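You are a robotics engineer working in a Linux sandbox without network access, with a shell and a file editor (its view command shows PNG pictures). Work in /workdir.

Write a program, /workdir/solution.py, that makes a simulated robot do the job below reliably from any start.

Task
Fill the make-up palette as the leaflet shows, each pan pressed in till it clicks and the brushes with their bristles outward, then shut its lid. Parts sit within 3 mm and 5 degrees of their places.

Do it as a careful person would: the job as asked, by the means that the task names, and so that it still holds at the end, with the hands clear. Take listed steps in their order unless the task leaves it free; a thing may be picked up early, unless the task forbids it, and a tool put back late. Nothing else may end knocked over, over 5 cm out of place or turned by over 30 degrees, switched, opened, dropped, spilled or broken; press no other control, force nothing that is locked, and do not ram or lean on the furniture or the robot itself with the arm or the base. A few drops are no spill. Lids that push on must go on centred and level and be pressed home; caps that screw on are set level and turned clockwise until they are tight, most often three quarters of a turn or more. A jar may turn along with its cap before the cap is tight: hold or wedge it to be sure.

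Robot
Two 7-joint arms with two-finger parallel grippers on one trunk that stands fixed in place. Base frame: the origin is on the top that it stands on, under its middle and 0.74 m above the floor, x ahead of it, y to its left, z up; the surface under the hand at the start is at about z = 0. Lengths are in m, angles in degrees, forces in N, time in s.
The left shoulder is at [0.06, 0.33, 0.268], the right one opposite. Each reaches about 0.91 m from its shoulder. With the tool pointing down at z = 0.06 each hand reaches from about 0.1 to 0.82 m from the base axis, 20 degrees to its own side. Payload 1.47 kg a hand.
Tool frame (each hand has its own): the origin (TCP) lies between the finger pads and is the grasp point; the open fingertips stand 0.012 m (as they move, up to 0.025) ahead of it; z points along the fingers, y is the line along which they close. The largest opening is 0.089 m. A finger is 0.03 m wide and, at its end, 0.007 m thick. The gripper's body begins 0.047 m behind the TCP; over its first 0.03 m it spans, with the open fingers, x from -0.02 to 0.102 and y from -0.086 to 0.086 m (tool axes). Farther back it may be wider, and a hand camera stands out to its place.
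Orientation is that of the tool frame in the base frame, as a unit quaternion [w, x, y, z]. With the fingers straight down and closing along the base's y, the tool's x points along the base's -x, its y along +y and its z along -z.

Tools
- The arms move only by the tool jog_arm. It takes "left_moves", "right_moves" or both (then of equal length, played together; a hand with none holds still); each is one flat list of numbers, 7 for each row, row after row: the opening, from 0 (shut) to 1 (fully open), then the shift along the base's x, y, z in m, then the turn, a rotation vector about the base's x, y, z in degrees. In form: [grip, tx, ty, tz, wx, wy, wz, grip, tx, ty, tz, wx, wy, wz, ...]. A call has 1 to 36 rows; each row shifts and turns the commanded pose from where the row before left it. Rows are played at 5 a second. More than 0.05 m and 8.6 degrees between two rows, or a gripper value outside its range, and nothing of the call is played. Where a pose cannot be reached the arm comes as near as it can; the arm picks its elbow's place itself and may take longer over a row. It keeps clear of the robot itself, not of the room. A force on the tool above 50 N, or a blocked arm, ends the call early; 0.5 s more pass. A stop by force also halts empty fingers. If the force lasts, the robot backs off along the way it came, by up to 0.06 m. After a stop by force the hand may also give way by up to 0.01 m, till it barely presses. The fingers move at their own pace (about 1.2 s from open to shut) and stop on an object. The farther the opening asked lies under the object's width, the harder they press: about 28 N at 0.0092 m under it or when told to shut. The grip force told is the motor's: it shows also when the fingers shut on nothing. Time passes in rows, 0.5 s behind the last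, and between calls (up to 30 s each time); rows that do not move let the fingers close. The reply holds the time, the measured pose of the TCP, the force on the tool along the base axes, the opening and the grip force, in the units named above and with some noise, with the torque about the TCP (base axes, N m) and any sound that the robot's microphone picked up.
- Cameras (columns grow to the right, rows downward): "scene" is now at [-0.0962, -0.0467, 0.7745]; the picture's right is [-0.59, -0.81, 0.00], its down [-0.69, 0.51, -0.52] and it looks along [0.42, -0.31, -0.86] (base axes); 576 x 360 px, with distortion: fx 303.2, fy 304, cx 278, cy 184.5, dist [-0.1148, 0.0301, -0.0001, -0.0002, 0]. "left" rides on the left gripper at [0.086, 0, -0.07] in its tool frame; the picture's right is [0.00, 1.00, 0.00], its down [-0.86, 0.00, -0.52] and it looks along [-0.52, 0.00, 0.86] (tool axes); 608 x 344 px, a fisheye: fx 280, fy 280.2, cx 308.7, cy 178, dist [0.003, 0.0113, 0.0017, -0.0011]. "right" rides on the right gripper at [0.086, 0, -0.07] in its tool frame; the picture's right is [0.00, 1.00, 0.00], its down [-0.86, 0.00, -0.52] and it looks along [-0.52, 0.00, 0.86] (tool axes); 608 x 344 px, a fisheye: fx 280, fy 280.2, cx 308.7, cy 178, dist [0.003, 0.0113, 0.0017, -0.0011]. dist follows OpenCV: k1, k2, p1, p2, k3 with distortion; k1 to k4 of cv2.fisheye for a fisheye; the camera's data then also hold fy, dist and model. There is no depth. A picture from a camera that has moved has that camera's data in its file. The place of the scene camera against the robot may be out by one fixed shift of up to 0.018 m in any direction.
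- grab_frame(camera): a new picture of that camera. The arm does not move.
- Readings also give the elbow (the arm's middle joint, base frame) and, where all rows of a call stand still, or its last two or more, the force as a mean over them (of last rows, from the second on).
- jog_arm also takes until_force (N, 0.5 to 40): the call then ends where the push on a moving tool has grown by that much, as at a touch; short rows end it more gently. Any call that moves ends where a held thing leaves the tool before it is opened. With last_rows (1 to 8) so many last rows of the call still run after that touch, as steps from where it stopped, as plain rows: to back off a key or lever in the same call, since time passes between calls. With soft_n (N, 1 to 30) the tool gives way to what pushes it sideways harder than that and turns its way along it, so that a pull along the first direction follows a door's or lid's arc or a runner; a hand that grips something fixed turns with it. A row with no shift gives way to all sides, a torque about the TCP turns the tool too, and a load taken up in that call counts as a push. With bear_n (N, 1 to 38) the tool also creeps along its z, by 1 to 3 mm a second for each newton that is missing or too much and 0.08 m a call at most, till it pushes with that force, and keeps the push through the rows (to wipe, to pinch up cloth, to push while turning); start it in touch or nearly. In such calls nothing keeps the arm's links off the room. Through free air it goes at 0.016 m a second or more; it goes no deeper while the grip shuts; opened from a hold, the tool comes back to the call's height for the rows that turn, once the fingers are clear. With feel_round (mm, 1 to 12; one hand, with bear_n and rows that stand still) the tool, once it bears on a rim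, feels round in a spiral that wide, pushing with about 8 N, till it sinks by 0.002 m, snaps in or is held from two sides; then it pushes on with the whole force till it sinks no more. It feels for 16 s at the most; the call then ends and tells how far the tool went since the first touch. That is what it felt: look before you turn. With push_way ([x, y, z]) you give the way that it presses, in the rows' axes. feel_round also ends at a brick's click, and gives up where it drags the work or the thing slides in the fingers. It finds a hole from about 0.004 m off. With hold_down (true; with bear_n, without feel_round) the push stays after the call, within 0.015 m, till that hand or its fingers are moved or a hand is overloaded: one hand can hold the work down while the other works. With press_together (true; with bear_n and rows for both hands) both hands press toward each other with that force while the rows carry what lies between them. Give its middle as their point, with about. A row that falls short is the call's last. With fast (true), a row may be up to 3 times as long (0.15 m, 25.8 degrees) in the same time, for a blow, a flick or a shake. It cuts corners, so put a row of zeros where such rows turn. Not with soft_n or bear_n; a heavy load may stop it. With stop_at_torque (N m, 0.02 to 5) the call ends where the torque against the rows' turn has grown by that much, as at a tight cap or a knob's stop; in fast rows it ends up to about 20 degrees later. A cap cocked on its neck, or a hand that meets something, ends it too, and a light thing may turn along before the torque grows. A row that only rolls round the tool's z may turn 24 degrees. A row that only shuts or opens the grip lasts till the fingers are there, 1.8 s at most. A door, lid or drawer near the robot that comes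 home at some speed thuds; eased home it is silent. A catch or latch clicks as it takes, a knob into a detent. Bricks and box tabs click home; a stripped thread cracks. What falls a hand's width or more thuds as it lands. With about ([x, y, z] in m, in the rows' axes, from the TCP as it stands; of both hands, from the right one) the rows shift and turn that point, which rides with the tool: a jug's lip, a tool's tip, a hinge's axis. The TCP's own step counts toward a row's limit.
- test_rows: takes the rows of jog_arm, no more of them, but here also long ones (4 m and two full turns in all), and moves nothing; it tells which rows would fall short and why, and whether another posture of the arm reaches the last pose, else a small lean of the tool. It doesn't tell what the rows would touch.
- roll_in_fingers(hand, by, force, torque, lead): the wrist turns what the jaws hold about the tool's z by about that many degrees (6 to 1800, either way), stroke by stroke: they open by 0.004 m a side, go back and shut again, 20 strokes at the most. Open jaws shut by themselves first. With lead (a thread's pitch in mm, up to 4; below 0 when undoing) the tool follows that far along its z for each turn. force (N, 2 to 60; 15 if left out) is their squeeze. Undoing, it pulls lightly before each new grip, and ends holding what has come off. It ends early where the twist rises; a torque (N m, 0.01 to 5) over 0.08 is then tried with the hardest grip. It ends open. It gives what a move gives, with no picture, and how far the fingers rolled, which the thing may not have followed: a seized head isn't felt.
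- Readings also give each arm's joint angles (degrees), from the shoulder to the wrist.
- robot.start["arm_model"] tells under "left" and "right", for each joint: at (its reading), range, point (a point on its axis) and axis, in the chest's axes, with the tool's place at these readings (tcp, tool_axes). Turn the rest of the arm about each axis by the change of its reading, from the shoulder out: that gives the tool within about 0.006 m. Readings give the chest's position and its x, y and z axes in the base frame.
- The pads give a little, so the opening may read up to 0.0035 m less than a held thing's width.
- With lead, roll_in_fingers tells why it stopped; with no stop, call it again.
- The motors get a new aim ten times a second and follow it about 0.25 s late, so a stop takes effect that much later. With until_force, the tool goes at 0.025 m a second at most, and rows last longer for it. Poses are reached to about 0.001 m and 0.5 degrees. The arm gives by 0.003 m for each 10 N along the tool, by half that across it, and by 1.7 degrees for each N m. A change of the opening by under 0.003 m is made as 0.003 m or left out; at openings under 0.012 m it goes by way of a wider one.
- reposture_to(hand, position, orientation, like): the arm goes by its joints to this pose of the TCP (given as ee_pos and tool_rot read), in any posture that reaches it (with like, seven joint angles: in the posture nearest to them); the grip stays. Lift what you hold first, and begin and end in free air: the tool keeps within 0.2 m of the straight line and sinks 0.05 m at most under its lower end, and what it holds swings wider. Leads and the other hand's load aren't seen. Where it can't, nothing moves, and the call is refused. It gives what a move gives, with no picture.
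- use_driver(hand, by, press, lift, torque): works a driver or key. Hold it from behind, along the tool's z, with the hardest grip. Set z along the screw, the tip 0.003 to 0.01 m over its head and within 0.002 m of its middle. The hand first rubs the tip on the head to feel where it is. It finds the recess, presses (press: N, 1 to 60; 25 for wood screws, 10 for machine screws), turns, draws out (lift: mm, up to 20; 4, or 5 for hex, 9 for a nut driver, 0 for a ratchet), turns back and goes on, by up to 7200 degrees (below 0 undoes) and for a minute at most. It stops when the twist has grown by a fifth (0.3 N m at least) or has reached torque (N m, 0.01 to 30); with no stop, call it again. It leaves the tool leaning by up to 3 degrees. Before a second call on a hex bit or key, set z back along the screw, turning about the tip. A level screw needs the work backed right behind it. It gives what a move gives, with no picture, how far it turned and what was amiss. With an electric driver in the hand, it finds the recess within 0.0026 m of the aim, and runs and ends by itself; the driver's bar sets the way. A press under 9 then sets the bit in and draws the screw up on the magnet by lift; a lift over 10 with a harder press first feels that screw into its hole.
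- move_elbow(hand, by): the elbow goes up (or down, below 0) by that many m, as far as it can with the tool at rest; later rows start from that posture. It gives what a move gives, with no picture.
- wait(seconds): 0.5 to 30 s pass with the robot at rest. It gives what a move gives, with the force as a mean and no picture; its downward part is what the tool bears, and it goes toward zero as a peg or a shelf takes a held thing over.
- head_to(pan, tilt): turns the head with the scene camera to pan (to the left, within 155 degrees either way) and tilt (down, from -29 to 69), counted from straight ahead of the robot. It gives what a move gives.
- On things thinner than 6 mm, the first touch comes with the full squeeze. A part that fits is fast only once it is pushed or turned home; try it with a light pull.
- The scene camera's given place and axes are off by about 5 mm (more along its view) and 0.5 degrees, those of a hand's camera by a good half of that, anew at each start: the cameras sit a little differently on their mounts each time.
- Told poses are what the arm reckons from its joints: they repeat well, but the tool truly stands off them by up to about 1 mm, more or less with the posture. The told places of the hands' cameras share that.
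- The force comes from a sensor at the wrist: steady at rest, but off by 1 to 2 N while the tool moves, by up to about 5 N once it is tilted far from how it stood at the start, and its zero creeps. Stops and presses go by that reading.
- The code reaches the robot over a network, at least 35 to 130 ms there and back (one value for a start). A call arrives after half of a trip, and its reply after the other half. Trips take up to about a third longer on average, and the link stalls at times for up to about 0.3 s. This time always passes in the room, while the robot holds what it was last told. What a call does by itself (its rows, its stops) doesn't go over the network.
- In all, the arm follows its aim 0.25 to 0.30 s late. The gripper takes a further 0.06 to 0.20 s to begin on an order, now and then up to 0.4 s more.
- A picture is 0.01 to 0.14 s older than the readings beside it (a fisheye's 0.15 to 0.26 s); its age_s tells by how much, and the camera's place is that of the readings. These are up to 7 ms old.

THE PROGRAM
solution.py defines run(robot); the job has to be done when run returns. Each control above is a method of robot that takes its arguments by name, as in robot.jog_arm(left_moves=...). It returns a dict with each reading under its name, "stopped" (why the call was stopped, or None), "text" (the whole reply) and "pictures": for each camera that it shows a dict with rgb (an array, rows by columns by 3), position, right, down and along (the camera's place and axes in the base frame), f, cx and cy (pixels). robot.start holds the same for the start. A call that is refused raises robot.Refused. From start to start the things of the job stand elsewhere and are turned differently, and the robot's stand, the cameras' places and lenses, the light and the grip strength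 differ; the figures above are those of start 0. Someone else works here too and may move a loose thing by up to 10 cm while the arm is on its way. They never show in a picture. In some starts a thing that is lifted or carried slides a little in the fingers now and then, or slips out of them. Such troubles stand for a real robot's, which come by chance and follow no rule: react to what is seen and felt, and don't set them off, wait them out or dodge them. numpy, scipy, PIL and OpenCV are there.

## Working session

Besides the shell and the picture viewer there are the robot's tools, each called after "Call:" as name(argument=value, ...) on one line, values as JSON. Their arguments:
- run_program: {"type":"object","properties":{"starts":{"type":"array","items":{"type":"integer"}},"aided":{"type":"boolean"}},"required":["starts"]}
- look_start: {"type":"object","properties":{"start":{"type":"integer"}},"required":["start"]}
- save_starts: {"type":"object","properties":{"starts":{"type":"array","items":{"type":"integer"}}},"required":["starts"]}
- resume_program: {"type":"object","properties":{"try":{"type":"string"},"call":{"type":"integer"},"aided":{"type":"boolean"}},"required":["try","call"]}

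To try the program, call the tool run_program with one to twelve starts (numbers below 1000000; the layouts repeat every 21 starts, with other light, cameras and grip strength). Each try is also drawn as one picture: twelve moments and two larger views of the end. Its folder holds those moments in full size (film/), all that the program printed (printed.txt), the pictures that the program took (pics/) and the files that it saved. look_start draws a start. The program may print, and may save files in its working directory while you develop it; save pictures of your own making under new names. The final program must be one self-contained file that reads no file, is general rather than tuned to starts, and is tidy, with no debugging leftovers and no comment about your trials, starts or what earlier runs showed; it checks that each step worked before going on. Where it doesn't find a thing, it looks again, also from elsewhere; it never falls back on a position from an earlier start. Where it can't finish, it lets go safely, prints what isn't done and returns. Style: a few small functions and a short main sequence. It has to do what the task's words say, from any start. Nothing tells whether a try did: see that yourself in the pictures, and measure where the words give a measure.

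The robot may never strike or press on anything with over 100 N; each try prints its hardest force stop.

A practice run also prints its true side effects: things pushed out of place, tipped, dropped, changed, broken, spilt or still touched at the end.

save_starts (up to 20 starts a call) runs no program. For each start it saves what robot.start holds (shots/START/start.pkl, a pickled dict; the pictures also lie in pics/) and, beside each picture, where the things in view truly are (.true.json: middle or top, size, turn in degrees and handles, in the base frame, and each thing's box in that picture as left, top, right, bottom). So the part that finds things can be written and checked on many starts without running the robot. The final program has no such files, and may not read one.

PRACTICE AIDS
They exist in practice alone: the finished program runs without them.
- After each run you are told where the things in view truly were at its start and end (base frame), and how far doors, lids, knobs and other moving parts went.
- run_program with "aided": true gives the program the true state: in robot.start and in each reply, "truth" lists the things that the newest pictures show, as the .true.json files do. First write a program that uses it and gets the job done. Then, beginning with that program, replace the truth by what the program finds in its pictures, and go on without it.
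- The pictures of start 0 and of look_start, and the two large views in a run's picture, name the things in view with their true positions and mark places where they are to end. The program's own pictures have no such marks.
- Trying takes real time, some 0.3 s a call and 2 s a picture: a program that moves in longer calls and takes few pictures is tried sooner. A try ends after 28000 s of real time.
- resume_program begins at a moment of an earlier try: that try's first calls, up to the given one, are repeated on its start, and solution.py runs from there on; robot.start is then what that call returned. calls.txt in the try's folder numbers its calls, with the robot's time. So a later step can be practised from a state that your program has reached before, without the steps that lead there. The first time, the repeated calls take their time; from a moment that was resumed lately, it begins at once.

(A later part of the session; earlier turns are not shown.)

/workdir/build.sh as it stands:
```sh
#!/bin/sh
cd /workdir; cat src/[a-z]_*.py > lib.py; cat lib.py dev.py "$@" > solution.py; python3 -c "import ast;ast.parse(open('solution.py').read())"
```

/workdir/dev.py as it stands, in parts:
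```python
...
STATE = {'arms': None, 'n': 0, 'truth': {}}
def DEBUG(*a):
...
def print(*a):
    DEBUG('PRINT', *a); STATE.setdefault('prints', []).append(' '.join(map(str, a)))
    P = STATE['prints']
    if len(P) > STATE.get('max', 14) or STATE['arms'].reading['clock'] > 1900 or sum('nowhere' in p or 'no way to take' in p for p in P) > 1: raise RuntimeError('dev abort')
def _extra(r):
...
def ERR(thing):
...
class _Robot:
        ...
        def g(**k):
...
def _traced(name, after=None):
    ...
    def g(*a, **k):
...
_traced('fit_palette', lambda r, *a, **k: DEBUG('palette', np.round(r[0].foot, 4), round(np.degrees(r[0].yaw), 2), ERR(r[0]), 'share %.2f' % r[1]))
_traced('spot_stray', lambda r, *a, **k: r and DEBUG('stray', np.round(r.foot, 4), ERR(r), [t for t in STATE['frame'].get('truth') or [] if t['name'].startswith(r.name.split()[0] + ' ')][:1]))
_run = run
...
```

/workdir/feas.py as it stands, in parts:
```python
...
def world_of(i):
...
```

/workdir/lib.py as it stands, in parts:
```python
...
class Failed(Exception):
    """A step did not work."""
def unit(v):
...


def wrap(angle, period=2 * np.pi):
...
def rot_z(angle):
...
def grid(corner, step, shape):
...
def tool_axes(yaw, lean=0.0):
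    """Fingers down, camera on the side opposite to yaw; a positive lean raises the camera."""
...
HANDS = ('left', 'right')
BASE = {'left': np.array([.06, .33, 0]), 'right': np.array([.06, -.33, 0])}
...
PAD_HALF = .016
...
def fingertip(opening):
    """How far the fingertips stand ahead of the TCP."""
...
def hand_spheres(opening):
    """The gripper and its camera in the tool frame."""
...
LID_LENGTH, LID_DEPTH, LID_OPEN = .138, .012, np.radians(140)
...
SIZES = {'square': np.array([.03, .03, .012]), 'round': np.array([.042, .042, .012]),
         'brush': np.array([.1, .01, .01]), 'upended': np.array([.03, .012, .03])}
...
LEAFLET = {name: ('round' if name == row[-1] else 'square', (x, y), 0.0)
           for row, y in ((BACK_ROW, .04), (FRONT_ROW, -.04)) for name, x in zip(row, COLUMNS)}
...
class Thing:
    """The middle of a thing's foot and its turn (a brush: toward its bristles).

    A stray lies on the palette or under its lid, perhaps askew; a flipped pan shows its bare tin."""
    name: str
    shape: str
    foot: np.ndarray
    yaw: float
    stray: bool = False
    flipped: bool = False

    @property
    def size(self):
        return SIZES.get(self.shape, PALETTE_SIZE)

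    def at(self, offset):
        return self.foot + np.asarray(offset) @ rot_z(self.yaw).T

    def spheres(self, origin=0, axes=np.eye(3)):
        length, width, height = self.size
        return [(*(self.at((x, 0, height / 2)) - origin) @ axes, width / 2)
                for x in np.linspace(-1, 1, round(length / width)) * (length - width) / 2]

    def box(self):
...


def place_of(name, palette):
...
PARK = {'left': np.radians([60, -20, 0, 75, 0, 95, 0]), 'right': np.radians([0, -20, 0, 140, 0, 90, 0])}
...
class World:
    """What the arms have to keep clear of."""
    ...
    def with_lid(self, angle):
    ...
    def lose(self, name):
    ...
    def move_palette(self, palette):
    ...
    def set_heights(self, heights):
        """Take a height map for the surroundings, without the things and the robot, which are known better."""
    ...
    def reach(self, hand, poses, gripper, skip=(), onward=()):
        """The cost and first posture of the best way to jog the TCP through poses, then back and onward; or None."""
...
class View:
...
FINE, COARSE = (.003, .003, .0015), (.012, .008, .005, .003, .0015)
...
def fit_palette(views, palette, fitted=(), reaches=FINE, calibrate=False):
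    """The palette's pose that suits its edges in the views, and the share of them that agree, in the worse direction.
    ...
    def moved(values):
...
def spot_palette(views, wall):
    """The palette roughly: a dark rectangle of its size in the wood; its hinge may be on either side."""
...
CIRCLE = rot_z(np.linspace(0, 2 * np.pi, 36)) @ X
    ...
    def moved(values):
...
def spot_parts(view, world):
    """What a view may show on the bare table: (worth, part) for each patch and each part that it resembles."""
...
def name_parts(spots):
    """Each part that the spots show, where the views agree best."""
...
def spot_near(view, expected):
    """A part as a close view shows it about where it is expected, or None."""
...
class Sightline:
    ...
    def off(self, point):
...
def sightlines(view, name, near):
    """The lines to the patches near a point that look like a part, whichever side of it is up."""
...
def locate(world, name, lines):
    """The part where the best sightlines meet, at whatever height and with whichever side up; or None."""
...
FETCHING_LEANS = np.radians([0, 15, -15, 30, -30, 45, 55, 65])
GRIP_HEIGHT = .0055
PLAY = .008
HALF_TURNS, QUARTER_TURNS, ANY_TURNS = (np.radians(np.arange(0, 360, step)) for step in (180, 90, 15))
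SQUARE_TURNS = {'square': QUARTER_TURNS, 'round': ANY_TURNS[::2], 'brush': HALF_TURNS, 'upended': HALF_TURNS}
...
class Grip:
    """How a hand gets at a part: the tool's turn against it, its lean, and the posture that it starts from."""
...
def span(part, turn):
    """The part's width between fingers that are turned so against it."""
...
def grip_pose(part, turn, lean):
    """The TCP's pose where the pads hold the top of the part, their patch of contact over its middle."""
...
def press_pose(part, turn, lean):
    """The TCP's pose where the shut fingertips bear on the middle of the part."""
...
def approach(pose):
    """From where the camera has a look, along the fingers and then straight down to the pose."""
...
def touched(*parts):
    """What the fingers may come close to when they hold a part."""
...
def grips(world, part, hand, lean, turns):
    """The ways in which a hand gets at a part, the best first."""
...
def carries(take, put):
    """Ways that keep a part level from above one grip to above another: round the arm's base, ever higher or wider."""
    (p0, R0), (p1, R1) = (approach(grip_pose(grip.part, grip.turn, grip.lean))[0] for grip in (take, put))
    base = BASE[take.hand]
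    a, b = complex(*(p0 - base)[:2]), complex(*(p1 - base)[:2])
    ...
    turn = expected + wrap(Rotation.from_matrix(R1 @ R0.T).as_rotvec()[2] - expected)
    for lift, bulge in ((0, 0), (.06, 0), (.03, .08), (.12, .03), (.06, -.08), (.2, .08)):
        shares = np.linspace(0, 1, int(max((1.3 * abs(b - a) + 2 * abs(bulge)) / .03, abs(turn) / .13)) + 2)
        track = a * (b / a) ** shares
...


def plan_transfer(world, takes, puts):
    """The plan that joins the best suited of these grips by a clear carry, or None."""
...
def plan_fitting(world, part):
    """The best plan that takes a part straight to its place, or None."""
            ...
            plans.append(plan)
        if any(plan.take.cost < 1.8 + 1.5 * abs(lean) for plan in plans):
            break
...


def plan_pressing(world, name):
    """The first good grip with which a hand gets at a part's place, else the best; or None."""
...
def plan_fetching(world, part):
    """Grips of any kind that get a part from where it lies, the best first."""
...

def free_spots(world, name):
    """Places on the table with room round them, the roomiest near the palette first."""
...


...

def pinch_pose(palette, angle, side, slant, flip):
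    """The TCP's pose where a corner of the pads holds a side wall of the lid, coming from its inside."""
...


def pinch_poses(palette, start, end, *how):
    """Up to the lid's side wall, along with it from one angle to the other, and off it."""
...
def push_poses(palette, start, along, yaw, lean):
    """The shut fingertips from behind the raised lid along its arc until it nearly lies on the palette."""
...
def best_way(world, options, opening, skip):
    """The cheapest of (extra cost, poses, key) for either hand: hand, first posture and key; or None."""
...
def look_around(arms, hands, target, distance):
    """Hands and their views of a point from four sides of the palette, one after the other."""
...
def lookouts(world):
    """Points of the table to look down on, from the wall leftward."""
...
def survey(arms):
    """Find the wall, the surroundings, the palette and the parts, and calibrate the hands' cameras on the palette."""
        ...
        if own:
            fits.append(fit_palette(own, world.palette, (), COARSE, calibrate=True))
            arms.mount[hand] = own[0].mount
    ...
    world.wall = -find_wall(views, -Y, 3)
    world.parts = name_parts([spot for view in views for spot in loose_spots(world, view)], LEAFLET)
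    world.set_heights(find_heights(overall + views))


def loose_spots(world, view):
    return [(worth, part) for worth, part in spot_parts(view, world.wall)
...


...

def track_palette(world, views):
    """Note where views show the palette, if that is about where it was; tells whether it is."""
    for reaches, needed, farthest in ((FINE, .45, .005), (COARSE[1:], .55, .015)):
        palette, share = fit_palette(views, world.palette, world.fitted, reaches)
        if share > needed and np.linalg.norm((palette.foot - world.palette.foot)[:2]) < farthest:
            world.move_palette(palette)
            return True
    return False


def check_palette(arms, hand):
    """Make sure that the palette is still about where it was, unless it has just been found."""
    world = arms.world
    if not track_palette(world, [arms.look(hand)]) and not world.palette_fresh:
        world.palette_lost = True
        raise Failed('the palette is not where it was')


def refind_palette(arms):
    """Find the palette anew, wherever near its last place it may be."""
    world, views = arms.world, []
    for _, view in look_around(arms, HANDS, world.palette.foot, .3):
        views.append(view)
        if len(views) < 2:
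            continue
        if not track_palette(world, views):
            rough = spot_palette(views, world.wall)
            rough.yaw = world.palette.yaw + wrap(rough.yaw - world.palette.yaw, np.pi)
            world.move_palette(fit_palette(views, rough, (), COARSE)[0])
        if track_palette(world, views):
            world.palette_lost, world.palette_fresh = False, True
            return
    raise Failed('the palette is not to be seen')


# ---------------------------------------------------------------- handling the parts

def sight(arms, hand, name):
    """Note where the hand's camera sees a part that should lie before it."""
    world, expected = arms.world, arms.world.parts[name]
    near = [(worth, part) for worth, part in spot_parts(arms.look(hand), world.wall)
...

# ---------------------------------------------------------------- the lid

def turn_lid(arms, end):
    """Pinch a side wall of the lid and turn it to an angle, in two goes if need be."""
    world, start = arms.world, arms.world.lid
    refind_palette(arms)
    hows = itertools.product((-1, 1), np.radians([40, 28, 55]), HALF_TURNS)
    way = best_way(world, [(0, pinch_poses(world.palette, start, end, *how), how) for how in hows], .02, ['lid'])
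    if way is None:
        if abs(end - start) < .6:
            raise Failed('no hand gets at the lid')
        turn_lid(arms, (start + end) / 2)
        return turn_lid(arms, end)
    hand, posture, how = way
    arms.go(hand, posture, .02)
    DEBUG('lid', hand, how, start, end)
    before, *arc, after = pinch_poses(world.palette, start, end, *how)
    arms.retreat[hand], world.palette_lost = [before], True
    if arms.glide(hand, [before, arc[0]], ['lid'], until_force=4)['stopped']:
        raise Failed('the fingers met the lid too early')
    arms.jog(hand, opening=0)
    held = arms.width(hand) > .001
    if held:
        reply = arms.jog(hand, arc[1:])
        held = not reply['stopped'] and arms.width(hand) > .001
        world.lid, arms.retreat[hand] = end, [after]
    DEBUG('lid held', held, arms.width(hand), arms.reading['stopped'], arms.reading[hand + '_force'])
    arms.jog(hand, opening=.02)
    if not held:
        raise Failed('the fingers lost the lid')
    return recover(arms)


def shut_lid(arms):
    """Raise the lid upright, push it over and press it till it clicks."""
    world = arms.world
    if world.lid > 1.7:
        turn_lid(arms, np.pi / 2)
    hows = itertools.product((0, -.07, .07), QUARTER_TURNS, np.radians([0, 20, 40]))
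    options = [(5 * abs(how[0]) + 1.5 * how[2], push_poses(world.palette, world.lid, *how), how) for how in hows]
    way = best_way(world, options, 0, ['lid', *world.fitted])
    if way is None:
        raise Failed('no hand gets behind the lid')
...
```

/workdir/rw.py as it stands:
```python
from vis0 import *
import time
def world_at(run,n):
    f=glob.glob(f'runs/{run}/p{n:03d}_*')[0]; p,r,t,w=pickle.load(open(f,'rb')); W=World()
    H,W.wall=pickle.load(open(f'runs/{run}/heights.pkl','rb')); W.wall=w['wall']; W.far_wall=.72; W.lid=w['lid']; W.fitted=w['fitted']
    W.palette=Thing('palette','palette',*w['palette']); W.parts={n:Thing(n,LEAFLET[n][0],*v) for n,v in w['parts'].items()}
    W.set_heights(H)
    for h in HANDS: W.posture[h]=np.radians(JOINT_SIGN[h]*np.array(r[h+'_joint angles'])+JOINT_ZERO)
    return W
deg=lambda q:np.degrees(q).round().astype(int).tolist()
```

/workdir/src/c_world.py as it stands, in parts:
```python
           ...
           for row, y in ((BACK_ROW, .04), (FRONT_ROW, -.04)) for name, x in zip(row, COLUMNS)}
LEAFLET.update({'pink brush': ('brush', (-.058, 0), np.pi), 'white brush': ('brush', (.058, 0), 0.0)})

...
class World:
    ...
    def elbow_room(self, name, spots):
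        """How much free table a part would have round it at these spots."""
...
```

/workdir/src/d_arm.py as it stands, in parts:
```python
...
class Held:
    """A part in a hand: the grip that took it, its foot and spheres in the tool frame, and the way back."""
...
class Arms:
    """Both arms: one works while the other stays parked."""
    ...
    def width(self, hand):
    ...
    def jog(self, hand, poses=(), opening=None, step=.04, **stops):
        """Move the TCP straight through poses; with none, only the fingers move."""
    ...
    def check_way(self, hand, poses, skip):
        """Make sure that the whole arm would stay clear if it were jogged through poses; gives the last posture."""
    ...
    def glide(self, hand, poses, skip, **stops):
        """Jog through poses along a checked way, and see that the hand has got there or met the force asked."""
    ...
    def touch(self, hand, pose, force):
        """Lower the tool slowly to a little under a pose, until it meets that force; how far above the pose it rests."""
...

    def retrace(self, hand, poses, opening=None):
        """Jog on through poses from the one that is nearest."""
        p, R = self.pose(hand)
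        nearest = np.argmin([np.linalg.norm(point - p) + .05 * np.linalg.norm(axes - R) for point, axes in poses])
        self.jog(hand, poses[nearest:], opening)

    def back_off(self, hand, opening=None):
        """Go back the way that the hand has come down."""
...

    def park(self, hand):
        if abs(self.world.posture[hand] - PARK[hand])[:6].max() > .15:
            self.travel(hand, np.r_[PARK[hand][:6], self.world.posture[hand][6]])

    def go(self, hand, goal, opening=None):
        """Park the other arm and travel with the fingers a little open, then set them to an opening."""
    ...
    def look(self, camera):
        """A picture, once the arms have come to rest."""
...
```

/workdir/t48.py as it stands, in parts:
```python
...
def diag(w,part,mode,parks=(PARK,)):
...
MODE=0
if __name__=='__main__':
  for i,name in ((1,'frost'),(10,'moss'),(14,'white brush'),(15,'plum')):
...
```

```bash
cd /workdir && python3 - <<'EOF'
def sub(f, a, b, n=1):
    s = open(f).read(); assert s.count(a) >= 1, (f, a); open(f, 'w').write(s.replace(a, b) if n == 0 else s.replace(a, b, n))
f = 'src/g_plan.py'
sub(f, '''GRIP_HEIGHT = .0055
''', '''TIPPING_LEANS = np.radians(np.linspace(60, -30, 13))
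GRIP_HEIGHT = .0055
''')
sub(f, '''(approach(grip_pose(grip.part, grip.turn, grip.lean))[0] for grip in (take, put))
    base''', '''(approach(grip_pose(grip.part, grip.turn, grip.lean))[2] for grip in (take, put))
    base''')
sub(f, '''((0, 0), (.06, 0), (.03, .08), (.12, .03), (.06, -.08), (.2, .08)):''', '''((0, 0), (.02, 0), (.02, .08), (.06, 0), (.06, .08), (.15, .03), (.09, -.08), (.24, .08)):''')
s = open(f).read()
a, b = s.index('def free_spots'), s.index('def pinch_pose(')
s = s[:a] + '''def tipping(part, turn, length, height):
    """For a quarter turn of a pan that is so long and high before the fingers: grip, arc in the air, and set-down."""
    yaw, axes = part.yaw + turn, [tool_axes(part.yaw + turn, lean) for lean in TIPPING_LEANS]
    corner = part.foot + GRIP_HEIGHT * Z - max(length / 2 - .02, -.007) * rot_z(yaw) @ X
    p = corner - axes[0] @ (-PAD_HALF, 0, fingertip(span(part, turn)))
    middle = (part.foot + height / 2 * Z - p) @ axes[0]
    arc = [(part.foot + .038 * Z - R @ middle, R) for R in axes]
    return (p, axes[0]), arc, (part.foot + (length / 2 + .002) * Z - axes[-1] @ middle, axes[-1])


def tippings(part, turn):
    """The quarter turns that lay a pan on its other face; one lays an upended pan flat."""
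    across, _, thick = SIZES[LEAFLET[part.name][0]]
    return [tipping(part, turn, *size) for size in ((across, thick), (thick, across))[part.shape == 'upended':]]


def plan_turning(world, part):
    """The best grip that turns a pan over where it lies, or None."""
    found = []
    for hand, turn in itertools.product(HANDS, SQUARE_TURNS[part.shape] + np.pi / 2):
        quarters = tippings(part, turn)
        onward = [pose for grip, arc, end in quarters for pose in (grip, *arc, end, *arc[::-1])]
        if way := world.reach(hand, approach(quarters[0][0]), hand_spheres(span(part, turn) + PLAY), [part.name], onward):
            found.append(Grip(part, hand, turn, TIPPING_LEANS[0], *way))
    return min((grip for grip in found if grip.cost < 5), key=lambda grip: grip.cost, default=None)


def free_spots(world, part):
    """Other places on the table with room for a part, the roomiest near the palette first."""
    spots = grid(np.array([.14, world.wall + .12, 0]), .02, (20, 45, 1)).reshape(-1, 3)
    room = world.elbow_room(part.name, spots)
    suits = (room > max(.045, part.size[0] / 2 + .015)) & (np.linalg.norm(spots - part.foot, axis=1) > .04)
    worth = np.where(suits, np.minimum(room, .08) - .1 * np.linalg.norm(spots - world.palette.foot, axis=1), -1)
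    while worth.max() > -1:
        best = spots[worth.argmax()]
        yield best
        worth[np.linalg.norm(spots - best, axis=1) < .07] = -1


def plan_setting_down(world, take):
    """The plan that takes a part to a free spot, if it can be to one from where the work on it goes on; or None."""
    options, part = [], take.part
    for spot in itertools.islice(free_spots(world, part), 12):
        turned = (replace(part, foot=spot, yaw=part.yaw + turn) for turn in ANY_TURNS[::3])
        puts = [put for there in turned for put in grips(world, there, take.hand, take.lean, [take.turn])]
        if plan := plan_transfer(world, [take], puts):
            onward = (plan_turning if part.flipped else plan_fitting)(world.with_lid(LID_OPEN), plan.put.part)
            options.append((plan.take.cost + (onward.cost if onward else 10), plan))
            if min(cost for cost, _ in options) < take.cost + 1.5 + .7 * len(options):
                break
    return min(options, key=lambda option: option[0])[1] if options else None


def plan_dragging(world, thing, shifts):
    """Hand, posture, pressing pose and shift for the first of some shifts that shut fingers can give a thing."""
    for shift, lean in itertools.product(shifts, FETCHING_LEANS):
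        spot = replace(thing, foot=thing.foot + min(.008, thing.size[1] / 4) * unit(shift))
        poses = [press_pose(spot, turn, lean) for turn in ANY_TURNS[::2]]
        if way := best_way(world, [(0, [*approach((p, R))[2:], (p + shift, R)], (p, R)) for p, R in poses], 0, touched(thing)):
            return *way, shift
    raise Failed(f'no hand gets at {thing.name}')


''' + s[b:]
s = s.replace('''    @property
    def hand(self):
        return self.take.hand
''', '''    @property
    def cost(self):
        return self.take.cost
''').replace('plan.take.cost', 'plan.cost')
open(f, 'w').write(s)

f = 'src/h_job.py'
s = open(f).read()
s = s.replace('''fit_palette(own, world.palette, (), COARSE, calibrate=True)''', '''fit_palette(own, world.palette, calibrate=True)''')
s = s.replace('''name_parts([spot for view in views for spot in loose_spots(world, view)], LEAFLET)''', '''name_parts([spot for view in views for spot in spot_parts(view, world)])''')
a, b = s.index('def loose_spots'), s.index('# ---------------------------------------------------------------- the lid')
s = s[:a] + '''def track_palette(world, views):
    """Note where views show the palette, if that is about where it was; tells whether it is."""
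    for unsure, needed in ((.001, .35), (.003, .55)):
        palette, share = fit_palette(views, world.palette, world.fitted, unsure)
        if share > needed and np.linalg.norm((palette.foot - world.palette.foot)[:2]) < 5 * unsure:
            world.move_palette(palette)
            return True
    return False


def refind_palette(arms):
    """Find the palette anew, wherever near its last place it may be."""
    world, views = arms.world, []
    for _, view in look_around(arms, HANDS, world.palette.foot, .3):
        views.append(view)
        if len(views) < 2:
            continue
        if not track_palette(world, views):
            rough = spot_palette(views, world.wall)
            rough.yaw = world.palette.yaw + wrap(rough.yaw - world.palette.yaw, np.pi)
            world.move_palette(fit_palette(views, rough)[0])
        if track_palette(world, views):
            world.palette_lost, world.palette_fresh = False, True
            return
    raise Failed('the palette is not to be seen')


def search(arms, name):
    """Look for a part from all sides of where it was last, then of points ever farther off."""
    world, lines = arms.world, []
    for point in (world.last_seen, *sorted(lookouts(world), key=lambda point: np.linalg.norm(point - world.last_seen))):
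        views = [view for _, view in look_around(arms, HANDS, point, .27)]
        if views and not track_palette(world, views):
            refind_palette(arms)
        lines += [line for view in views for line in sightlines(view, name, point)]
        if part := locate(world, name, lines):
            DEBUG('note found', name, part.shape, 'stray' * part.stray, 'flipped' * part.flipped, ERR(part))
            world.parts[name] = part
            world.set_heights(world.heights)
            return part
    raise Failed(f'{name} is nowhere to be seen')


def sight(arms, hand, expected):
    """A part as the hand's camera sees it, where it should lie before it."""
    part = spot_near(arms.look(hand), expected)
    if part is None:
        arms.world.lose(expected)
        raise Failed(f'{expected.name} is not where it was')
    arms.world.parts[part.name] = part
    return part


# ---------------------------------------------------------------- handling the parts

def hover(arms, hand, pose, part):
    """Come down to just above a pose at a part, and note the way up."""
    arms.retreat[hand] = approach(pose)[-2::-1]
    arms.glide(hand, arms.retreat[hand][:1], touched(part))


def grasp(arms, take, down, carry):
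    """Go down through poses, shut the fingers on a part, lift it and carry it."""
    world, hand, part = arms.world, take.hand, take.part
    opening, skip, onward = arms.opening[hand], [part.name, 'palette'], [down[-2], *carry]
    arms.check_way(hand, down + onward, skip)
    arms.retreat[hand] = down[-2::-1]
    arms.glide(hand, down, skip, until_force=6)
    world.lose(part)
    if arms.pose(hand)[0][2] < down[-1][0][2] + .003:
        arms.jog(hand, opening=0)
    if not part.size[1] - .004 < arms.width(hand) < opening - .003:
        world.shunned.append(take.posture)
        arms.jog(hand, opening=opening)
        raise Failed(f'the fingers did not get hold of {part.name}')
    p, R = arms.pose(hand)
    arms.held, arms.retreat[hand] = Held(take, (part.foot - p) @ R * (1, 0, 1), part.spheres(p, R), carry[::-1]), []
    arms.glide(hand, onward, skip)


def pick(arms, plan):
    """Take a part and carry it to above where it goes."""
    take, planned = plan.take, plan.take.part
    arms.go(take.hand, take.posture, span(planned, take.turn) + PLAY)
    part = planned if planned.stray or planned.flipped else sight(arms, take.hand, planned)
    if np.linalg.norm(part.foot - planned.foot) > .008 or abs(part.yaw - planned.yaw) > .15:
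        raise Failed(f'{part.name} lies otherwise than was planned for')
    grasp(arms, replace(take, part=part), approach(grip_pose(part, take.turn, take.lean)), plan.carry)


def held_pose(arms, there, grip):
    """The TCP's pose that brings the held part there."""
    R = tool_axes(there.yaw + grip.turn, grip.lean)
    return there.foot - R @ arms.held.foot, R


def let_go(arms):
    hand, arms.held = arms.held.take.hand, None
    arms.jog(hand, opening=arms.width(hand) + PLAY)


def set_down(arms, put):
    """Set the held part down below the hand, and see where it lies; one that lay amiss needs a look from all sides."""
    pose = held_pose(arms, put.part, put)
    hover(arms, put.hand, pose, put.part)
    arms.touch(put.hand, pose, 4)
    let_go(arms)
    arms.world.lose(put.part)
    arms.back_off(put.hand)
    if not (put.part.stray or put.part.flipped):
        sight(arms, put.hand, put.part)


def lower_in(arms, put):
    """Lower the held part into its well; where it lands on the rim, circle it under a light push till it sinks."""
    world, hand, name = arms.world, put.hand, put.part.name
    for radius in (.003, .0045):
        hover(arms, hand, held_pose(arms, place_of(name, world.palette), put), put.part)
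        if not track_palette(world, [arms.look(hand)]) and not world.palette_fresh:
            break
        p, R = held_pose(arms, place_of(name, world.palette), put)
        height = arms.touch(hand, (p, R), 4)
        DEBUG('touch', name, round(height * 1e3, 1))
        if .0022 < height < .01:
            lows = np.linspace(height - .002, max(height - .0045, 0), 13)
            circle = [(p + radius * way + low * Z, R) for way, low in zip(CIRCLE[::3], lows)]
            arms.jog(hand, [*circle, (p + lows[-1] * Z, R)])
            height = arms.pose(hand)[0][2] - p[2]
            DEBUG('note rub %.1f' % (height * 1e3), arms.reading[hand + '_force'][2])
        if -.003 < height < .0022:
            world.palette_fresh = False
            return let_go(arms)
    world.palette_lost = True
    world.shunned.append(put.posture)
    raise Failed(f'{name} does not meet its well')


def press_home(arms, put, sounds):
    """Shut the fingers over a part in its well and press it till it clicks; a brush only has to lie low."""
    world, hand, place = arms.world, put.hand, place_of(put.part.name, arms.world.palette)
    brush, (p, R) = place.shape == 'brush', press_pose(place, put.turn, put.lean)
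    arms.jog(hand, [(grip_pose(place, put.turn, put.lean)[0] + .018 * Z, R)])
    arms.jog(hand, opening=0)
    for force in (5,) if brush else (24, 34):
        height = arms.touch(hand, (p, R), force)
        DEBUG('press', place.name, round(height * 1e3, 1), arms.sounds - sounds)
        if arms.sounds > sounds or height > .003:
            break
    if arms.sounds > sounds or -.003 < height < (.0016 if brush else .0004 - .001 * abs(put.lean)):
        world.fitted.append(place.name)
        world.move_palette(world.palette)
    arms.back_off(hand, opening=.03)
    world.palette_lost = not track_palette(world, [arms.look(hand)])
    if place.name not in world.fitted:
        raise Failed(f'{place.name} does not go home')


def insert(arms, plan):
    sounds = arms.sounds
    pick(arms, plan)
    lower_in(arms, plan.put)
    arms.world.lose(plan.put.part)
    press_home(arms, plan.put, sounds)


def in_own_well(part, palette):
    offset = part.foot - place_of(part.name, palette).foot
    squarely = part.shape == 'round' or part.shape == 'square' and abs(wrap(part.yaw - palette.yaw, np.pi / 2)) < .1
    return squarely and not part.flipped and np.linalg.norm(offset[:2]) < .004 and offset[2] < .005


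def press_stray(arms, name):
    """Press a pan home that has come to lie in its own well."""
    put = plan_pressing(arms.world, name)
    if put:
        arms.go(put.hand, put.posture, span(put.part, put.turn) + PLAY)
        track_palette(arms.world, [arms.look(put.hand)])
        hover(arms, put.hand, grip_pose(place_of(name, arms.world.palette), put.turn, put.lean), put.part)
        press_home(arms, put, arms.sounds)


def turn_over(arms, take):
    """Turn a pan over where it lies: take it leaning one way, set it down leaning the other, and once more."""
    arms.go(take.hand, take.posture, span(take.part, take.turn) + PLAY)
    for grip, arc, end in tippings(take.part, take.turn):
        grasp(arms, take, [arc[0], grip], arc)
        arms.retreat[take.hand] = arc[::-1]
        DEBUG('note tip %.1f' % (1e3 * arms.touch(take.hand, end, 4)))
        let_go(arms)
        arms.back_off(take.hand)
    arms.jog(take.hand, approach(grip)[:1])


def fetches(world, part):
    """The grips for a part, the best first; a stray is taken by its very top where its foot is out of reach."""
    return plan_fetching(world, part) or part.stray and plan_fetching(world, replace(part, foot=part.foot + .003 * Z)) or []


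def move_aside(arms, name):
    """Take a part in whatever way there is and set it down where it is easy to take; else drag it some way."""
    world = arms.world
    for take in fetches(world, world.parts[name])[:4]:
        if plan := plan_setting_down(world, take):
            DEBUG('note aside', name, take.hand, round(np.degrees(take.lean)), round(plan.cost, 1), plan.put.part.foot.round(2))
            pick(arms, plan)
            return set_down(arms, plan.put)
    shifts = .05 * CIRCLE[:-1:3]
    room = world.elbow_room(name, world.parts[name].foot + shifts)
    return drag(arms, world.parts[name], shifts[np.argsort(-room)[:4]])


def drag(arms, thing, shifts):
    """Slide a thing over the table under the shut fingertips, by the first of some shifts that a hand can make."""
    world = arms.world
    hand, posture, (p, R), shift = plan_dragging(world, thing, shifts)
    DEBUG('note drag', thing.name, hand, shift.round(3), R[:, 2].round(2))
    arms.go(hand, posture, 0)
    hover(arms, hand, (p, R), thing)
    p = p + arms.touch(hand, (p, R), 3) * Z
    world.lose(replace(thing, foot=thing.foot + shift))
    arms.retreat[hand] = approach((p + shift, R))[3:1:-1]
    arms.jog(hand, [(p - .003 * Z, R), (p + shift - .003 * Z, R)], step=.003)


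def shift_palette(arms):
    """Draw the palette a little away from the arm's base that keeps the hands from a well."""
    world, palette = arms.world, arms.world.palette
    shift = .03 * unit(min((palette.foot - base for base in BASE.values()), key=np.linalg.norm))
    world.palette_shifted = world.palette_lost = True
    drag(arms, palette, [shift])
    world.move_palette(replace(palette, foot=palette.foot + shift))


def recover(arms):
    """After a mishap: come clear, put back what is still held, and find the palette if it has moved."""
    for hand in HANDS:
        arms.back_off(hand)
    if arms.held:
        arms.retrace(arms.held.take.hand, arms.held.way_back)
        set_down(arms, arms.held.take)
    if arms.world.palette_lost:
        refind_palette(arms)


''' + s[b:]
a = s.index('def turn_lid')
s = s[:a] + '''def turn_lid(arms, end):
    """Pinch a side wall of the lid and turn it to an angle, in two goes if need be."""
    world, start = arms.world, arms.world.lid
    refind_palette(arms)
    hows = itertools.product((-1, 1), np.radians([40, 28, 55]), HALF_TURNS)
    way = best_way(world, [(0, pinch_poses(world.palette, start, end, *how), how) for how in hows], .02, ['lid'])
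    if way is None:
        if abs(end - start) < .6:
            raise Failed('no hand gets at the lid')
        turn_lid(arms, (start + end) / 2)
        return turn_lid(arms, end)
    hand, posture, how = way
    arms.go(hand, posture, .02)
    DEBUG('lid', hand, how, start, end)
    before, *arc, _ = pinch_poses(world.palette, start, end, *how)
    arms.retreat[hand], world.palette_lost = [before], True
    if arms.glide(hand, [before, arc[0]], ['lid'], until_force=4)['stopped']:
        world.shunned.append(posture)
        raise Failed('the fingers met the lid too early')
    arms.jog(hand, opening=0)
    if arms.width(hand) > .001:
        arms.jog(hand, arc[1:])
        world.lid = float(np.linspace(start, end, len(arc))[arms.nearest(hand, arc)])
        arms.retreat[hand] = pinch_poses(world.palette, start, world.lid, *how)[-1:]
    held = arms.width(hand) > .001
    DEBUG('lid held', held, arms.width(hand), arms.reading['stopped'], arms.reading[hand + '_force'])
    arms.jog(hand, opening=.02)
    if not held or world.lid != end:
        world.shunned.append(posture)
        raise Failed('the fingers lost the lid')
    return recover(arms)


def shut_lid(arms):
    """Raise the lid upright, push it over and press it till it clicks."""
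    world = arms.world
    if world.lid > 1.7:
        turn_lid(arms, np.pi / 2)
    hows = itertools.product((0, -.07, .07), QUARTER_TURNS, np.radians([0, 20, 40]))
    options = [(5 * abs(how[0]) + 1.5 * how[2], push_poses(world.palette, world.lid, *how), how) for how in hows]
    way = best_way(world, options, 0, ['lid', *world.fitted])
    if way is None:
        raise Failed('no hand gets behind the lid')
    hand, posture, how = way
    arms.go(hand, posture, 0)
    poses, sounds = push_poses(world.palette, world.lid, *how), arms.sounds
    p, R = poses[-1]
    reply = arms.glide(hand, poses, ['lid', *world.fitted])
    arms.retreat[hand] = [(p + .06 * Z, R)]
    DEBUG('push', hand, how, reply.get('heard'), reply['stopped'], reply[hand + '_force'])
    reply = arms.jog(hand, [(p - .03 * Z, R)], step=.003, until_force=15)
    tip = arms.pose(hand)[0] + fingertip(0) * R[:, 2]
    DEBUG('shut', reply.get('heard'), reply[hand + '_force'], tip.round(4))
    arms.back_off(hand, opening=.03)
    if arms.sounds == sounds:
        raise Failed('the lid did not click')
    world.lid = 0


def make_way(arms, name):
    """Raise the lid as far as it takes to get at a part, and fetch out all that it is in the way of."""
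    world, needs = arms.world, {}
    for part in (part for part in world.parts.values() if part.name not in world.fitted):
        needs[part.name] = next((angle for angle in np.radians([140, 88, 70]) if fetches(world.with_lid(angle), part)), np.inf)
    DEBUG('needs', {n: np.degrees(a).round() for n, a in needs.items() if a != LID_OPEN})
    if needs[name] < world.lid:
        turn_lid(arms, min(needs.values()))
    for other in {name, *(other for other, angle in needs.items() if world.lid <= angle < LID_OPEN)}:
        move_aside(arms, other)


# ---------------------------------------------------------------- the job

def fit_step(arms, name):
    """Do the next thing that brings a part nearer to its place."""
    world, lid_open = arms.world, arms.world.with_lid(LID_OPEN)
    if name not in world.parts and in_own_well(search(arms, name), world.palette):
        return press_stray(arms, name)
    part = world.parts[name]
    plan = None if part.stray else (plan_turning if part.flipped else plan_fitting)(lid_open, part)
    DEBUG('plan', name, plan and (('turn', plan.hand) if part.flipped else (plan.take.hand, round(np.degrees(plan.take.lean)), round(np.degrees(plan.put.turn)))), plan and round(plan.cost, 1))
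    if not plan and not fetches(lid_open, part):
        return make_way(arms, name)
    if world.lid != LID_OPEN:
        return turn_lid(arms, LID_OPEN)
    if plan:
        return (turn_over if part.flipped else insert)(arms, plan)
    put = plan_pressing(world, name)
    if (put is None or put.cost > 3.5) and not world.palette_shifted:
        return shift_palette(arms)
    return move_aside(arms, name)


def persist(arms, step, done, tries):
    """Repeat a step until something is done, and recover from each mishap; tells whether it is done."""
    arms.world.shunned = []
    for _ in range(tries):
        try:
            recover(arms)
            step()
        except Failed as problem:
            print(problem)
        if done():
            return True
    return False


def withdraw(arms):
    for hand in HANDS:
        arms.park(hand)


def run(robot):
    world = World()
    arms = Arms(robot, world)
    if persist(arms, lambda: survey(arms), lambda: world.parts, 3):
        for name in LEAFLET:
            persist(arms, lambda: fit_step(arms, name), lambda: name in world.fitted, 20)
    missing = [name for name in LEAFLET if name not in world.fitted]
    shut = not missing and persist(arms, lambda: shut_lid(arms), lambda: world.lid == 0, 4)
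    world.palette_lost = False
    persist(arms, lambda: withdraw(arms), lambda: all(arms.parked(hand) for hand in HANDS), 3)
    print('The palette is filled and shut.' if shut else f'Not done: {", ".join([*missing, "shutting the lid"])}.')
'''
open(f, 'w').write(s)

f = 'src/d_arm.py'
sub(f, '''    def retrace(self, hand, poses, opening=None):
        """Jog on through poses from the one that is nearest."""
        p, R = self.pose(hand)
        nearest = np.argmin([np.linalg.norm(point - p) + .05 * np.linalg.norm(axes - R) for point, axes in poses])
        self.jog(hand, poses[nearest:], opening)
''', '''    def nearest(self, hand, poses):
        p, R = self.pose(hand)
        return np.argmin([np.linalg.norm(point - p) + .05 * np.linalg.norm(axes - R) for point, axes in poses])

    def retrace(self, hand, poses, opening=None):
        """Jog on through poses from the one that is nearest."""
        self.jog(hand, poses[self.nearest(hand, poses):], opening)
''')
sub(f, '''    def park(self, hand):
        if abs(self.world.posture[hand] - PARK[hand])[:6].max() > .15:
''', '''    def parked(self, hand):
        return abs(self.world.posture[hand] - PARK[hand])[:6].max() < .15

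    def park(self, hand):
        if not self.parked(hand):
''')
sub('dev.py', "_traced('spot_stray', lambda r, *a, **k: r and DEBUG('stray', np.round(r.foot, 4), ERR(r), [t for t in STATE['frame'].get('truth') or [] if t['name'].startswith(r.name.split()[0] + ' ')][:1]))",
  "_traced('locate', lambda r, *a, **k: r and DEBUG('stray', np.round(r.foot, 4), ERR(r), [t for t in STATE['frame'].get('truth') or [] if t['name'].startswith(r.name.split()[0] + ' ')][:1]))")
sub('dev.py', "sum('nowhere' in p or 'no way to take' in p for p in P) > 1", "sum('nowhere' in p or 'no hand gets' in p for p in P) > 1")
EOF
./build.sh && python3 -m pyflakes lib.py 2>&1 | head -20
cat > t40.py <<'EOF'
# offline feasibility of the whole sequence of transfers
from feas import *
def desc(p): return '%s%d/%d n%d h%d c%.1f'%(p.take.hand[0].upper(),np.degrees(p.take.lean),np.degrees(p.put.turn),len(p.carry),1e3*(max(q[0][2] for q in p.carry)-p.carry[0][0][2]),p.take.cost)
for i in map(int,sys.argv[1:]):
    w=world_of(i); w.far_wall=.72; out=[]; t0=time.time(); worst=0; hs=[]
    for name in LEAFLET:
        t=time.time(); p=plan_fitting(w,w.parts[name]); s=''
        if not p:
            for a in np.radians([140,88,70]):
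                ww=w.with_lid(a); takes=plan_fetching(ww,w.parts[name])
                if takes: break
            put=plan_pressing(w,name)
            if takes and (put is None or put.cost>3.5) and not w.palette_shifted:
                shift = .03 * unit(min((w.palette.foot - base for base in BASE.values()), key=np.linalg.norm))
                plan_dragging(w,w.palette,[shift]); w.palette_shifted=True; w.move_palette(replace(w.palette,foot=w.palette.foot+shift)); s+='[shift]'; p=plan_fitting(w,w.parts[name])
        for k in range(3):
          if not p:
            for a in np.radians([140,88,70]):
                ww=w.with_lid(a); takes=plan_fetching(ww,w.parts[name])
                if takes: break
            q=next(filter(None,(plan_setting_down(ww,take) for take in takes[:4])),None)
            if q: w.parts[name]=q.put.part; s+='[%d %s]'%(np.degrees(a),desc(q))
            else:
                shifts=.05*CIRCLE[:-1:3]; room=w.elbow_room(name,w.parts[name].foot+shifts)
                try: h,_,(P,R),sh=plan_dragging(w,w.parts[name],shifts[np.argsort(-room)[:4]]); s+='[drag %s %d %s]'%(h,np.degrees(np.arccos(-R[2,2])),sh[:2].round(2)); w.parts[name]=replace(w.parts[name],foot=w.parts[name].foot+sh)
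                except Failed: s+='[NODRAG]'; break
            p=plan_fitting(w,w.parts[name])
        worst=max(worst,time.time()-t)
        if s or not p or p.take.cost>3.5 or len(p.carry)>30: out.append(name[:4]+s+(desc(p) if p else 'FAIL'))
        if p: w.posture[p.take.hand]=p.put.posture; hs.append(int(1e3*(max(q[0][2] for q in p.carry)-p.carry[0][0][2])))
        w.fitted.append(name); w.move_palette(w.palette)
    print(i,'T%d/%d'%(time.time()-t0,worst),'high',[h for h in hs if h>30],'; '.join(out),flush=True)
EOF
(timeout 560 python3 t40.py 0 1 2 3 4 5 6 7 8 9 > o1.txt 2>&1 &) ; timeout 560 python3 t40.py 10 11 12 13 14 15 16 17 18 19 > o2.txt 2>&1; cat o1.txt o2.txt
```

```text
python3.13: No module named pyflakes
0 T60/37 high [] copp[140 R-29/315 n10 h0 c3.1]R0/180 n12 h0 c0.6; plum[140 R-29/300 n7 h0 c2.8]R0/180 n12 h0 c0.8; frosR45/180 n17 h0 c4.4
1 T192/140 high [97, 67] cocoR14/180 n38 h0 c1.8; plumR45/180 n22 h0 c4.1; fros[drag left 55 [-0.    0.05]]L45/90 n15 h0 c3.7; moss[drag right 55 [-0.02 -0.05]]L0/180 n18 h67 c1.7; lago[140 R65/270 n10 h20 c4.8]L0/180 n12 h0 c0.5; popp[140 L-29/150 n17 h20 c1.7]L0/180 n17 h27 c0.4; whit[140 R14/0 n48 h150 c2.0]R0/180 n13 h0 c1.0
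2 T65/43 high [68, 68, 158] copp[140 L-29/180 n20 h0 c1.8]R0/0 n13 h0 c0.3; coco[140 R55/330 n8 h0 c3.0]R0/0 n13 h0 c1.0
3 T27/10 high [67, 68] peta[140 R55/285 n38 h149 c4.7]R0/180 n19 h27 c1.2; mossR45/180 n15 h0 c4.0; pinkR0/0 n42 h0 c0.9
4 T39/14 high [68] plumR45/0 n19 h0 c4.1; peta[88 R0/180 n19 h60 c0.9]R0/0 n7 h0 c0.5; lagoR14/0 n22 h0 c3.9; pink[drag right 65 [-0.    0.05]][140 R29/180 n22 h20 c4.0]L14/0 n21 h68 c2.0; whitR0/0 n33 h28 c1.7
10 T112/69 high [67, 68] peta[88 R45/150 n25 h60 c3.3]R0/180 n16 h27 c1.7; moss[NODRAG]FAIL; whit[140 R0/0 n35 h150 c2.9]L0/180 n13 h0 c1.4
11 T52/31 high [158, 68, 157, 158] gilt[88 R-14/90 n26 h150 c1.1]R0/0 n11 h0 c1.3; coco[88 R0/90 n27 h150 c1.1]R0/0 n12 h0 c1.0; lago[140 R-14/29 n14 h0 c1.7]R0/180 n7 h0 c1.1; navy[drag right 55 [ 0.01 -0.05]]L14/180 n17 h68 c1.7; pinkL0/180 n35 h158 c1.2; whit[140 R14/180 n42 h150 c2.8]R0/180 n15 h28 c0.7
12 T37/29 high [67, 157, 68] coppR45/180 n11 h0 c3.8; peta[140 R65/90 n16 h20 c3.4]R0/180 n9 h0 c0.9
13 T48/37 high [158, 67] mossR0/0 n32 h67 c1.5; lago[140 R55/300 n20 h0 c3.5]R14/180 n12 h0 c1.6
14 T23/15 high [] frosR14/0 n38 h0 c2.1; lago[88 R-14/270 n24 h150 c1.4]R0/0 n11 h0 c1.3; navyR14/180 n33 h0 c1.0; pink[70 R29/180 n8 h0 c1.8]R0/180 n17 h0 c0.3; whit[drag right 29 [0.05 0.  ]]L0/180 n8 h0 c2.8
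15 T33/20 high [158, 157, 67] gilt[88 L45/270 n9 h0 c2.6]R0/0 n11 h0 c0.5; coppR0/0 n36 h158 c0.9; plum[NODRAG]FAIL; frosR14/0 n32 h157 c2.1
16 T89/55 high [67, 158, 157, 158, 158] peta[140 R14/300 n8 h0 c1.3]R45/180 n31 h157 c3.3; moss[140 R65/300 n8 h0 c3.8]R0/180 n37 h158 c1.1; navy[140 L-29/150 n14 h0 c3.2]L0/180 n7 h0 c1.2; whitR-14/0 n36 h158 c3.1
Traceback (most recent call last):
  File "/workdir/t40.py", line 15, in <module>
    plan_dragging(w,w.palette,[shift]); w.palette_shifted=True; w.move_palette(replace(w.palette,foot=w.palette.foot+shift)); s+='[shift]'; p=plan_fitting(w,w.parts[name])
    ~~~~~~~~~~~~~^^^^^^^^^^^^^^^^^^^^^
  File "/workdir/lib.py", line 1229, in plan_dragging
    raise Failed(f'no hand gets at {thing.name}')
lib.Failed: no hand gets at palette
```

```bash
cd /workdir && cat o1.txt | tail -n +6; cat > t60.py <<'EOF'
from t48 import *
def at(i,name):
    w=world_of(i); w.far_wall=.72
    for n in list(LEAFLET)[:list(LEAFLET).index(name)]: w.fitted.append(n)
    w.move_palette(w.palette); return w
if __name__=='__main__':
  for i,name in ((15,'plum'),(10,'moss'),(4,'pink brush'),(11,'navy')):
    w=at(i,name); part=w.parts[name]; print(i,name,part.foot.round(3),'wall',round(w.wall,3),'pal',w.palette.foot.round(2),round(np.degrees(w.palette.yaw)),{n:round(np.linalg.norm(p.foot-part.foot),3) for n,p in w.parts.items() if 0<np.linalg.norm(p.foot-part.foot)<.1})
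    for a in (140,88):
        T=plan_fetching(w.with_lid(np.radians(a)),part); print(a,[(g.hand,round(np.degrees(g.lean)),round(np.degrees(g.turn)),round(g.cost,1)) for g in T])
    diag(w,part,'grip'); diag(w,part,'drag')
EOF
timeout 500 python3 t60.py
```

```text
15 plum [0.113 0.244 0.   ] wall -0.484 pal [ 0.28 -0.09  0.  ] -103 {}
140 [('right', 55, 45, np.float64(3.8)), ('left', 55, 45, np.float64(3.9)), ('left', 65, 60, np.float64(4.1)), ('left', 55, 60, np.float64(4.5)), ('right', 65, 60, np.float64(4.6)), ('left', 45, 45, np.float64(5.6)), ('right', 45, 45, np.float64(5.7))]
88 [('right', 55, 45, np.float64(3.8)), ('left', 55, 45, np.float64(3.9)), ('left', 65, 60, np.float64(4.1)), ('left', 55, 60, np.float64(4.5)), ('right', 65, 60, np.float64(4.7)), ('left', 45, 45, np.float64(5.6)), ('right', 45, 45, np.float64(5.7))]
    grip left 55 45 0 0 [419, 7, 7, 20, 4] 0.5 [-139, 28, 65, 26, -19, 73, -156]
    grip left 65 60 0 0 [354, 4, 2, 4, 2] 0.4 [4, 39, -54, 35, 24, 84, 153]
    grip right 55 45 0 0 [95, 7, 7, 20, 2] 0.2 [65, 44, 1, 52, -46, -49, 6]
    grip right 65 60 0 0 [57, 4, 2, 4, 0] 0.4 [4, 82, 66, 49, 1, -11, -96]
    drag left 65 330 0 0 [521, 11, -3, 50, 2] 0.5 [155, 44, 64, 19, -19, 69, -138]
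    drag left 65 75 0 0 [344, 11, -7, 9, 6] 0.4 [15, 37, -54, 34, 18, 82, 153]
    drag right 65 330 0 0 [8, 11, -3, 50, 1] 3.3 [157, 100, -86, 89, -132, -36, -120]
    drag right 65 75 0 0 [82, 11, -7, 9, 4] 0.3 [4, 78, 66, 58, 0, 14, -99]
10 moss [ 0.059 -0.445  0.   ] wall -0.536 pal [ 0.24 -0.16  0.  ] -87 {}
140 []
88 []
    grip left 45 210 0 0 [34, 7, 15, 50, -48] 0.4 [-68, 88, -52, 154, 7, 64, 84]
    grip left 55 210 0 0 [37, 7, 19, 46, -49] 0.3 [-70, 85, -26, 151, -33, 64, 99]
    grip right 65 180 0 0 [-2, 5, 11, 25, -9] 0.4 [42, 38, -60, 20, 10, 65, 144]
    grip right 55 180 0 0 [1, 6, 21, 40, -12] 0.7 [71, 76, -71, 17, 48, 82, 108]
    drag left 65 210 0 0 [62, 11, 12, 34, -32] 0.6 [-63, 93, -56, 152, -10, 64, 99]
    drag left 55 210 0 0 [58, 12, 17, 49, -37] 0.3 [-66, 85, -39, 147, -18, 61, 96]
    drag right 55 180 0 0 [4, 12, 28, 44, 6] 0.7 [75, 86, -71, 18, 52, 91, 102]
    drag right 65 180 0 0 [1, 11, 18, 26, 9] 0.4 [44, 38, -62, 21, 9, 66, 144]
4 pink brush [ 0.424 -0.273  0.   ] wall -0.784 pal [ 0.26 -0.38  0.  ] -85 {}
140 [('right', 65, 180, np.float64(5.1))]
88 [('right', 0, 0, np.float64(0.4)), ('right', 0, 180, np.float64(0.5)), ('left', 0, 180, np.float64(1.0)), ('left', 0, 0, np.float64(1.0))]
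    grip left 30 180 -0.035 0 [180, 6, -4, 6, 88] 0.6 [-77, 54, 38, 95, -75, 55, 102]
    grip left -30 0 -0.035 0 [180, 6, -4, 6, 88] 0.6 [-77, 54, 38, 95, -75, 55, -78]
    grip right -30 0 -0.035 0 [180, 6, 14, 6, 129] 0.2 [31, 19, -7, 52, -23, 57, -30]
    grip right 30 180 -0.035 0 [180, 6, 14, 6, 129] 0.2 [31, 19, -7, 52, -23, 57, 150]
    drag left 30 165 -0.035 0 [156, 10, 8, 2, 6] 2.6 [91, -91, -89, 104, -120, 101, 108]
    drag left -30 345 -0.035 0 [156, 10, 3, 2, 6] 2.6 [91, -91, -89, 104, -120, 101, -72]
    drag right -30 0 -0.035 0 [187, 10, 15, 0, 129] 0.2 [19, 19, 6, 52, -27, 59, -27]
    drag right 30 180 -0.035 0 [187, 10, 15, 0, 129] 0.2 [19, 19, 6, 52, -27, 59, 153]
11 navy [ 0.118 -0.03   0.   ] wall -0.58 pal [ 0.3  -0.18  0.  ] 12 {'pink brush': np.float64(0.094)}
140 [('right', 45, 240, np.float64(3.1)), ('right', 55, 240, np.float64(3.6)), ('right', 55, 255, np.float64(3.9)), ('right', 65, 240, np.float64(5.1)), ('left', 45, 240, np.float64(5.2)), ('left', 55, 240, np.float64(5.9))]
88 [('left', 15, 90, np.float64(2.2)), ('right', 15, 90, np.float64(2.4))]
    grip left 55 240 0 0 [461, 7, 22, 18, 11] 6.1 [92, -5, -156, 16, -129, 49, 168]
    grip left 45 240 0 0 [478, 7, 34, 6, 9] 2.7 [-10, 3, -62, 20, -129, 30, 162]
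    grip right 55 240 0 0 [148, 7, 13, 18, 11] 0.7 [110, 44, -38, 71, 21, 94, 165]
    grip right 45 240 0 0 [208, 7, 10, 6, 9] 0.4 [30, 39, 49, 61, -20, 82, -156]
    drag left 55 240 0 0 [476, 12, 31, 21, 25] 3.4 [28, -18, -97, 13, -130, 60, 156]
    drag left 45 240 0 0 [487, 13, 48, 10, 18] 2.5 [8, -6, -82, 18, -126, 35, 153]
    drag right 55 240 0 0 [148, 12, 31, 21, 25] 0.7 [110, 43, -38, 72, 21, 95, 165]
    drag right 45 240 0 0 [209, 13, 37, 10, 18] 0.4 [29, 39, 50, 61, -20, 83, -156]
```

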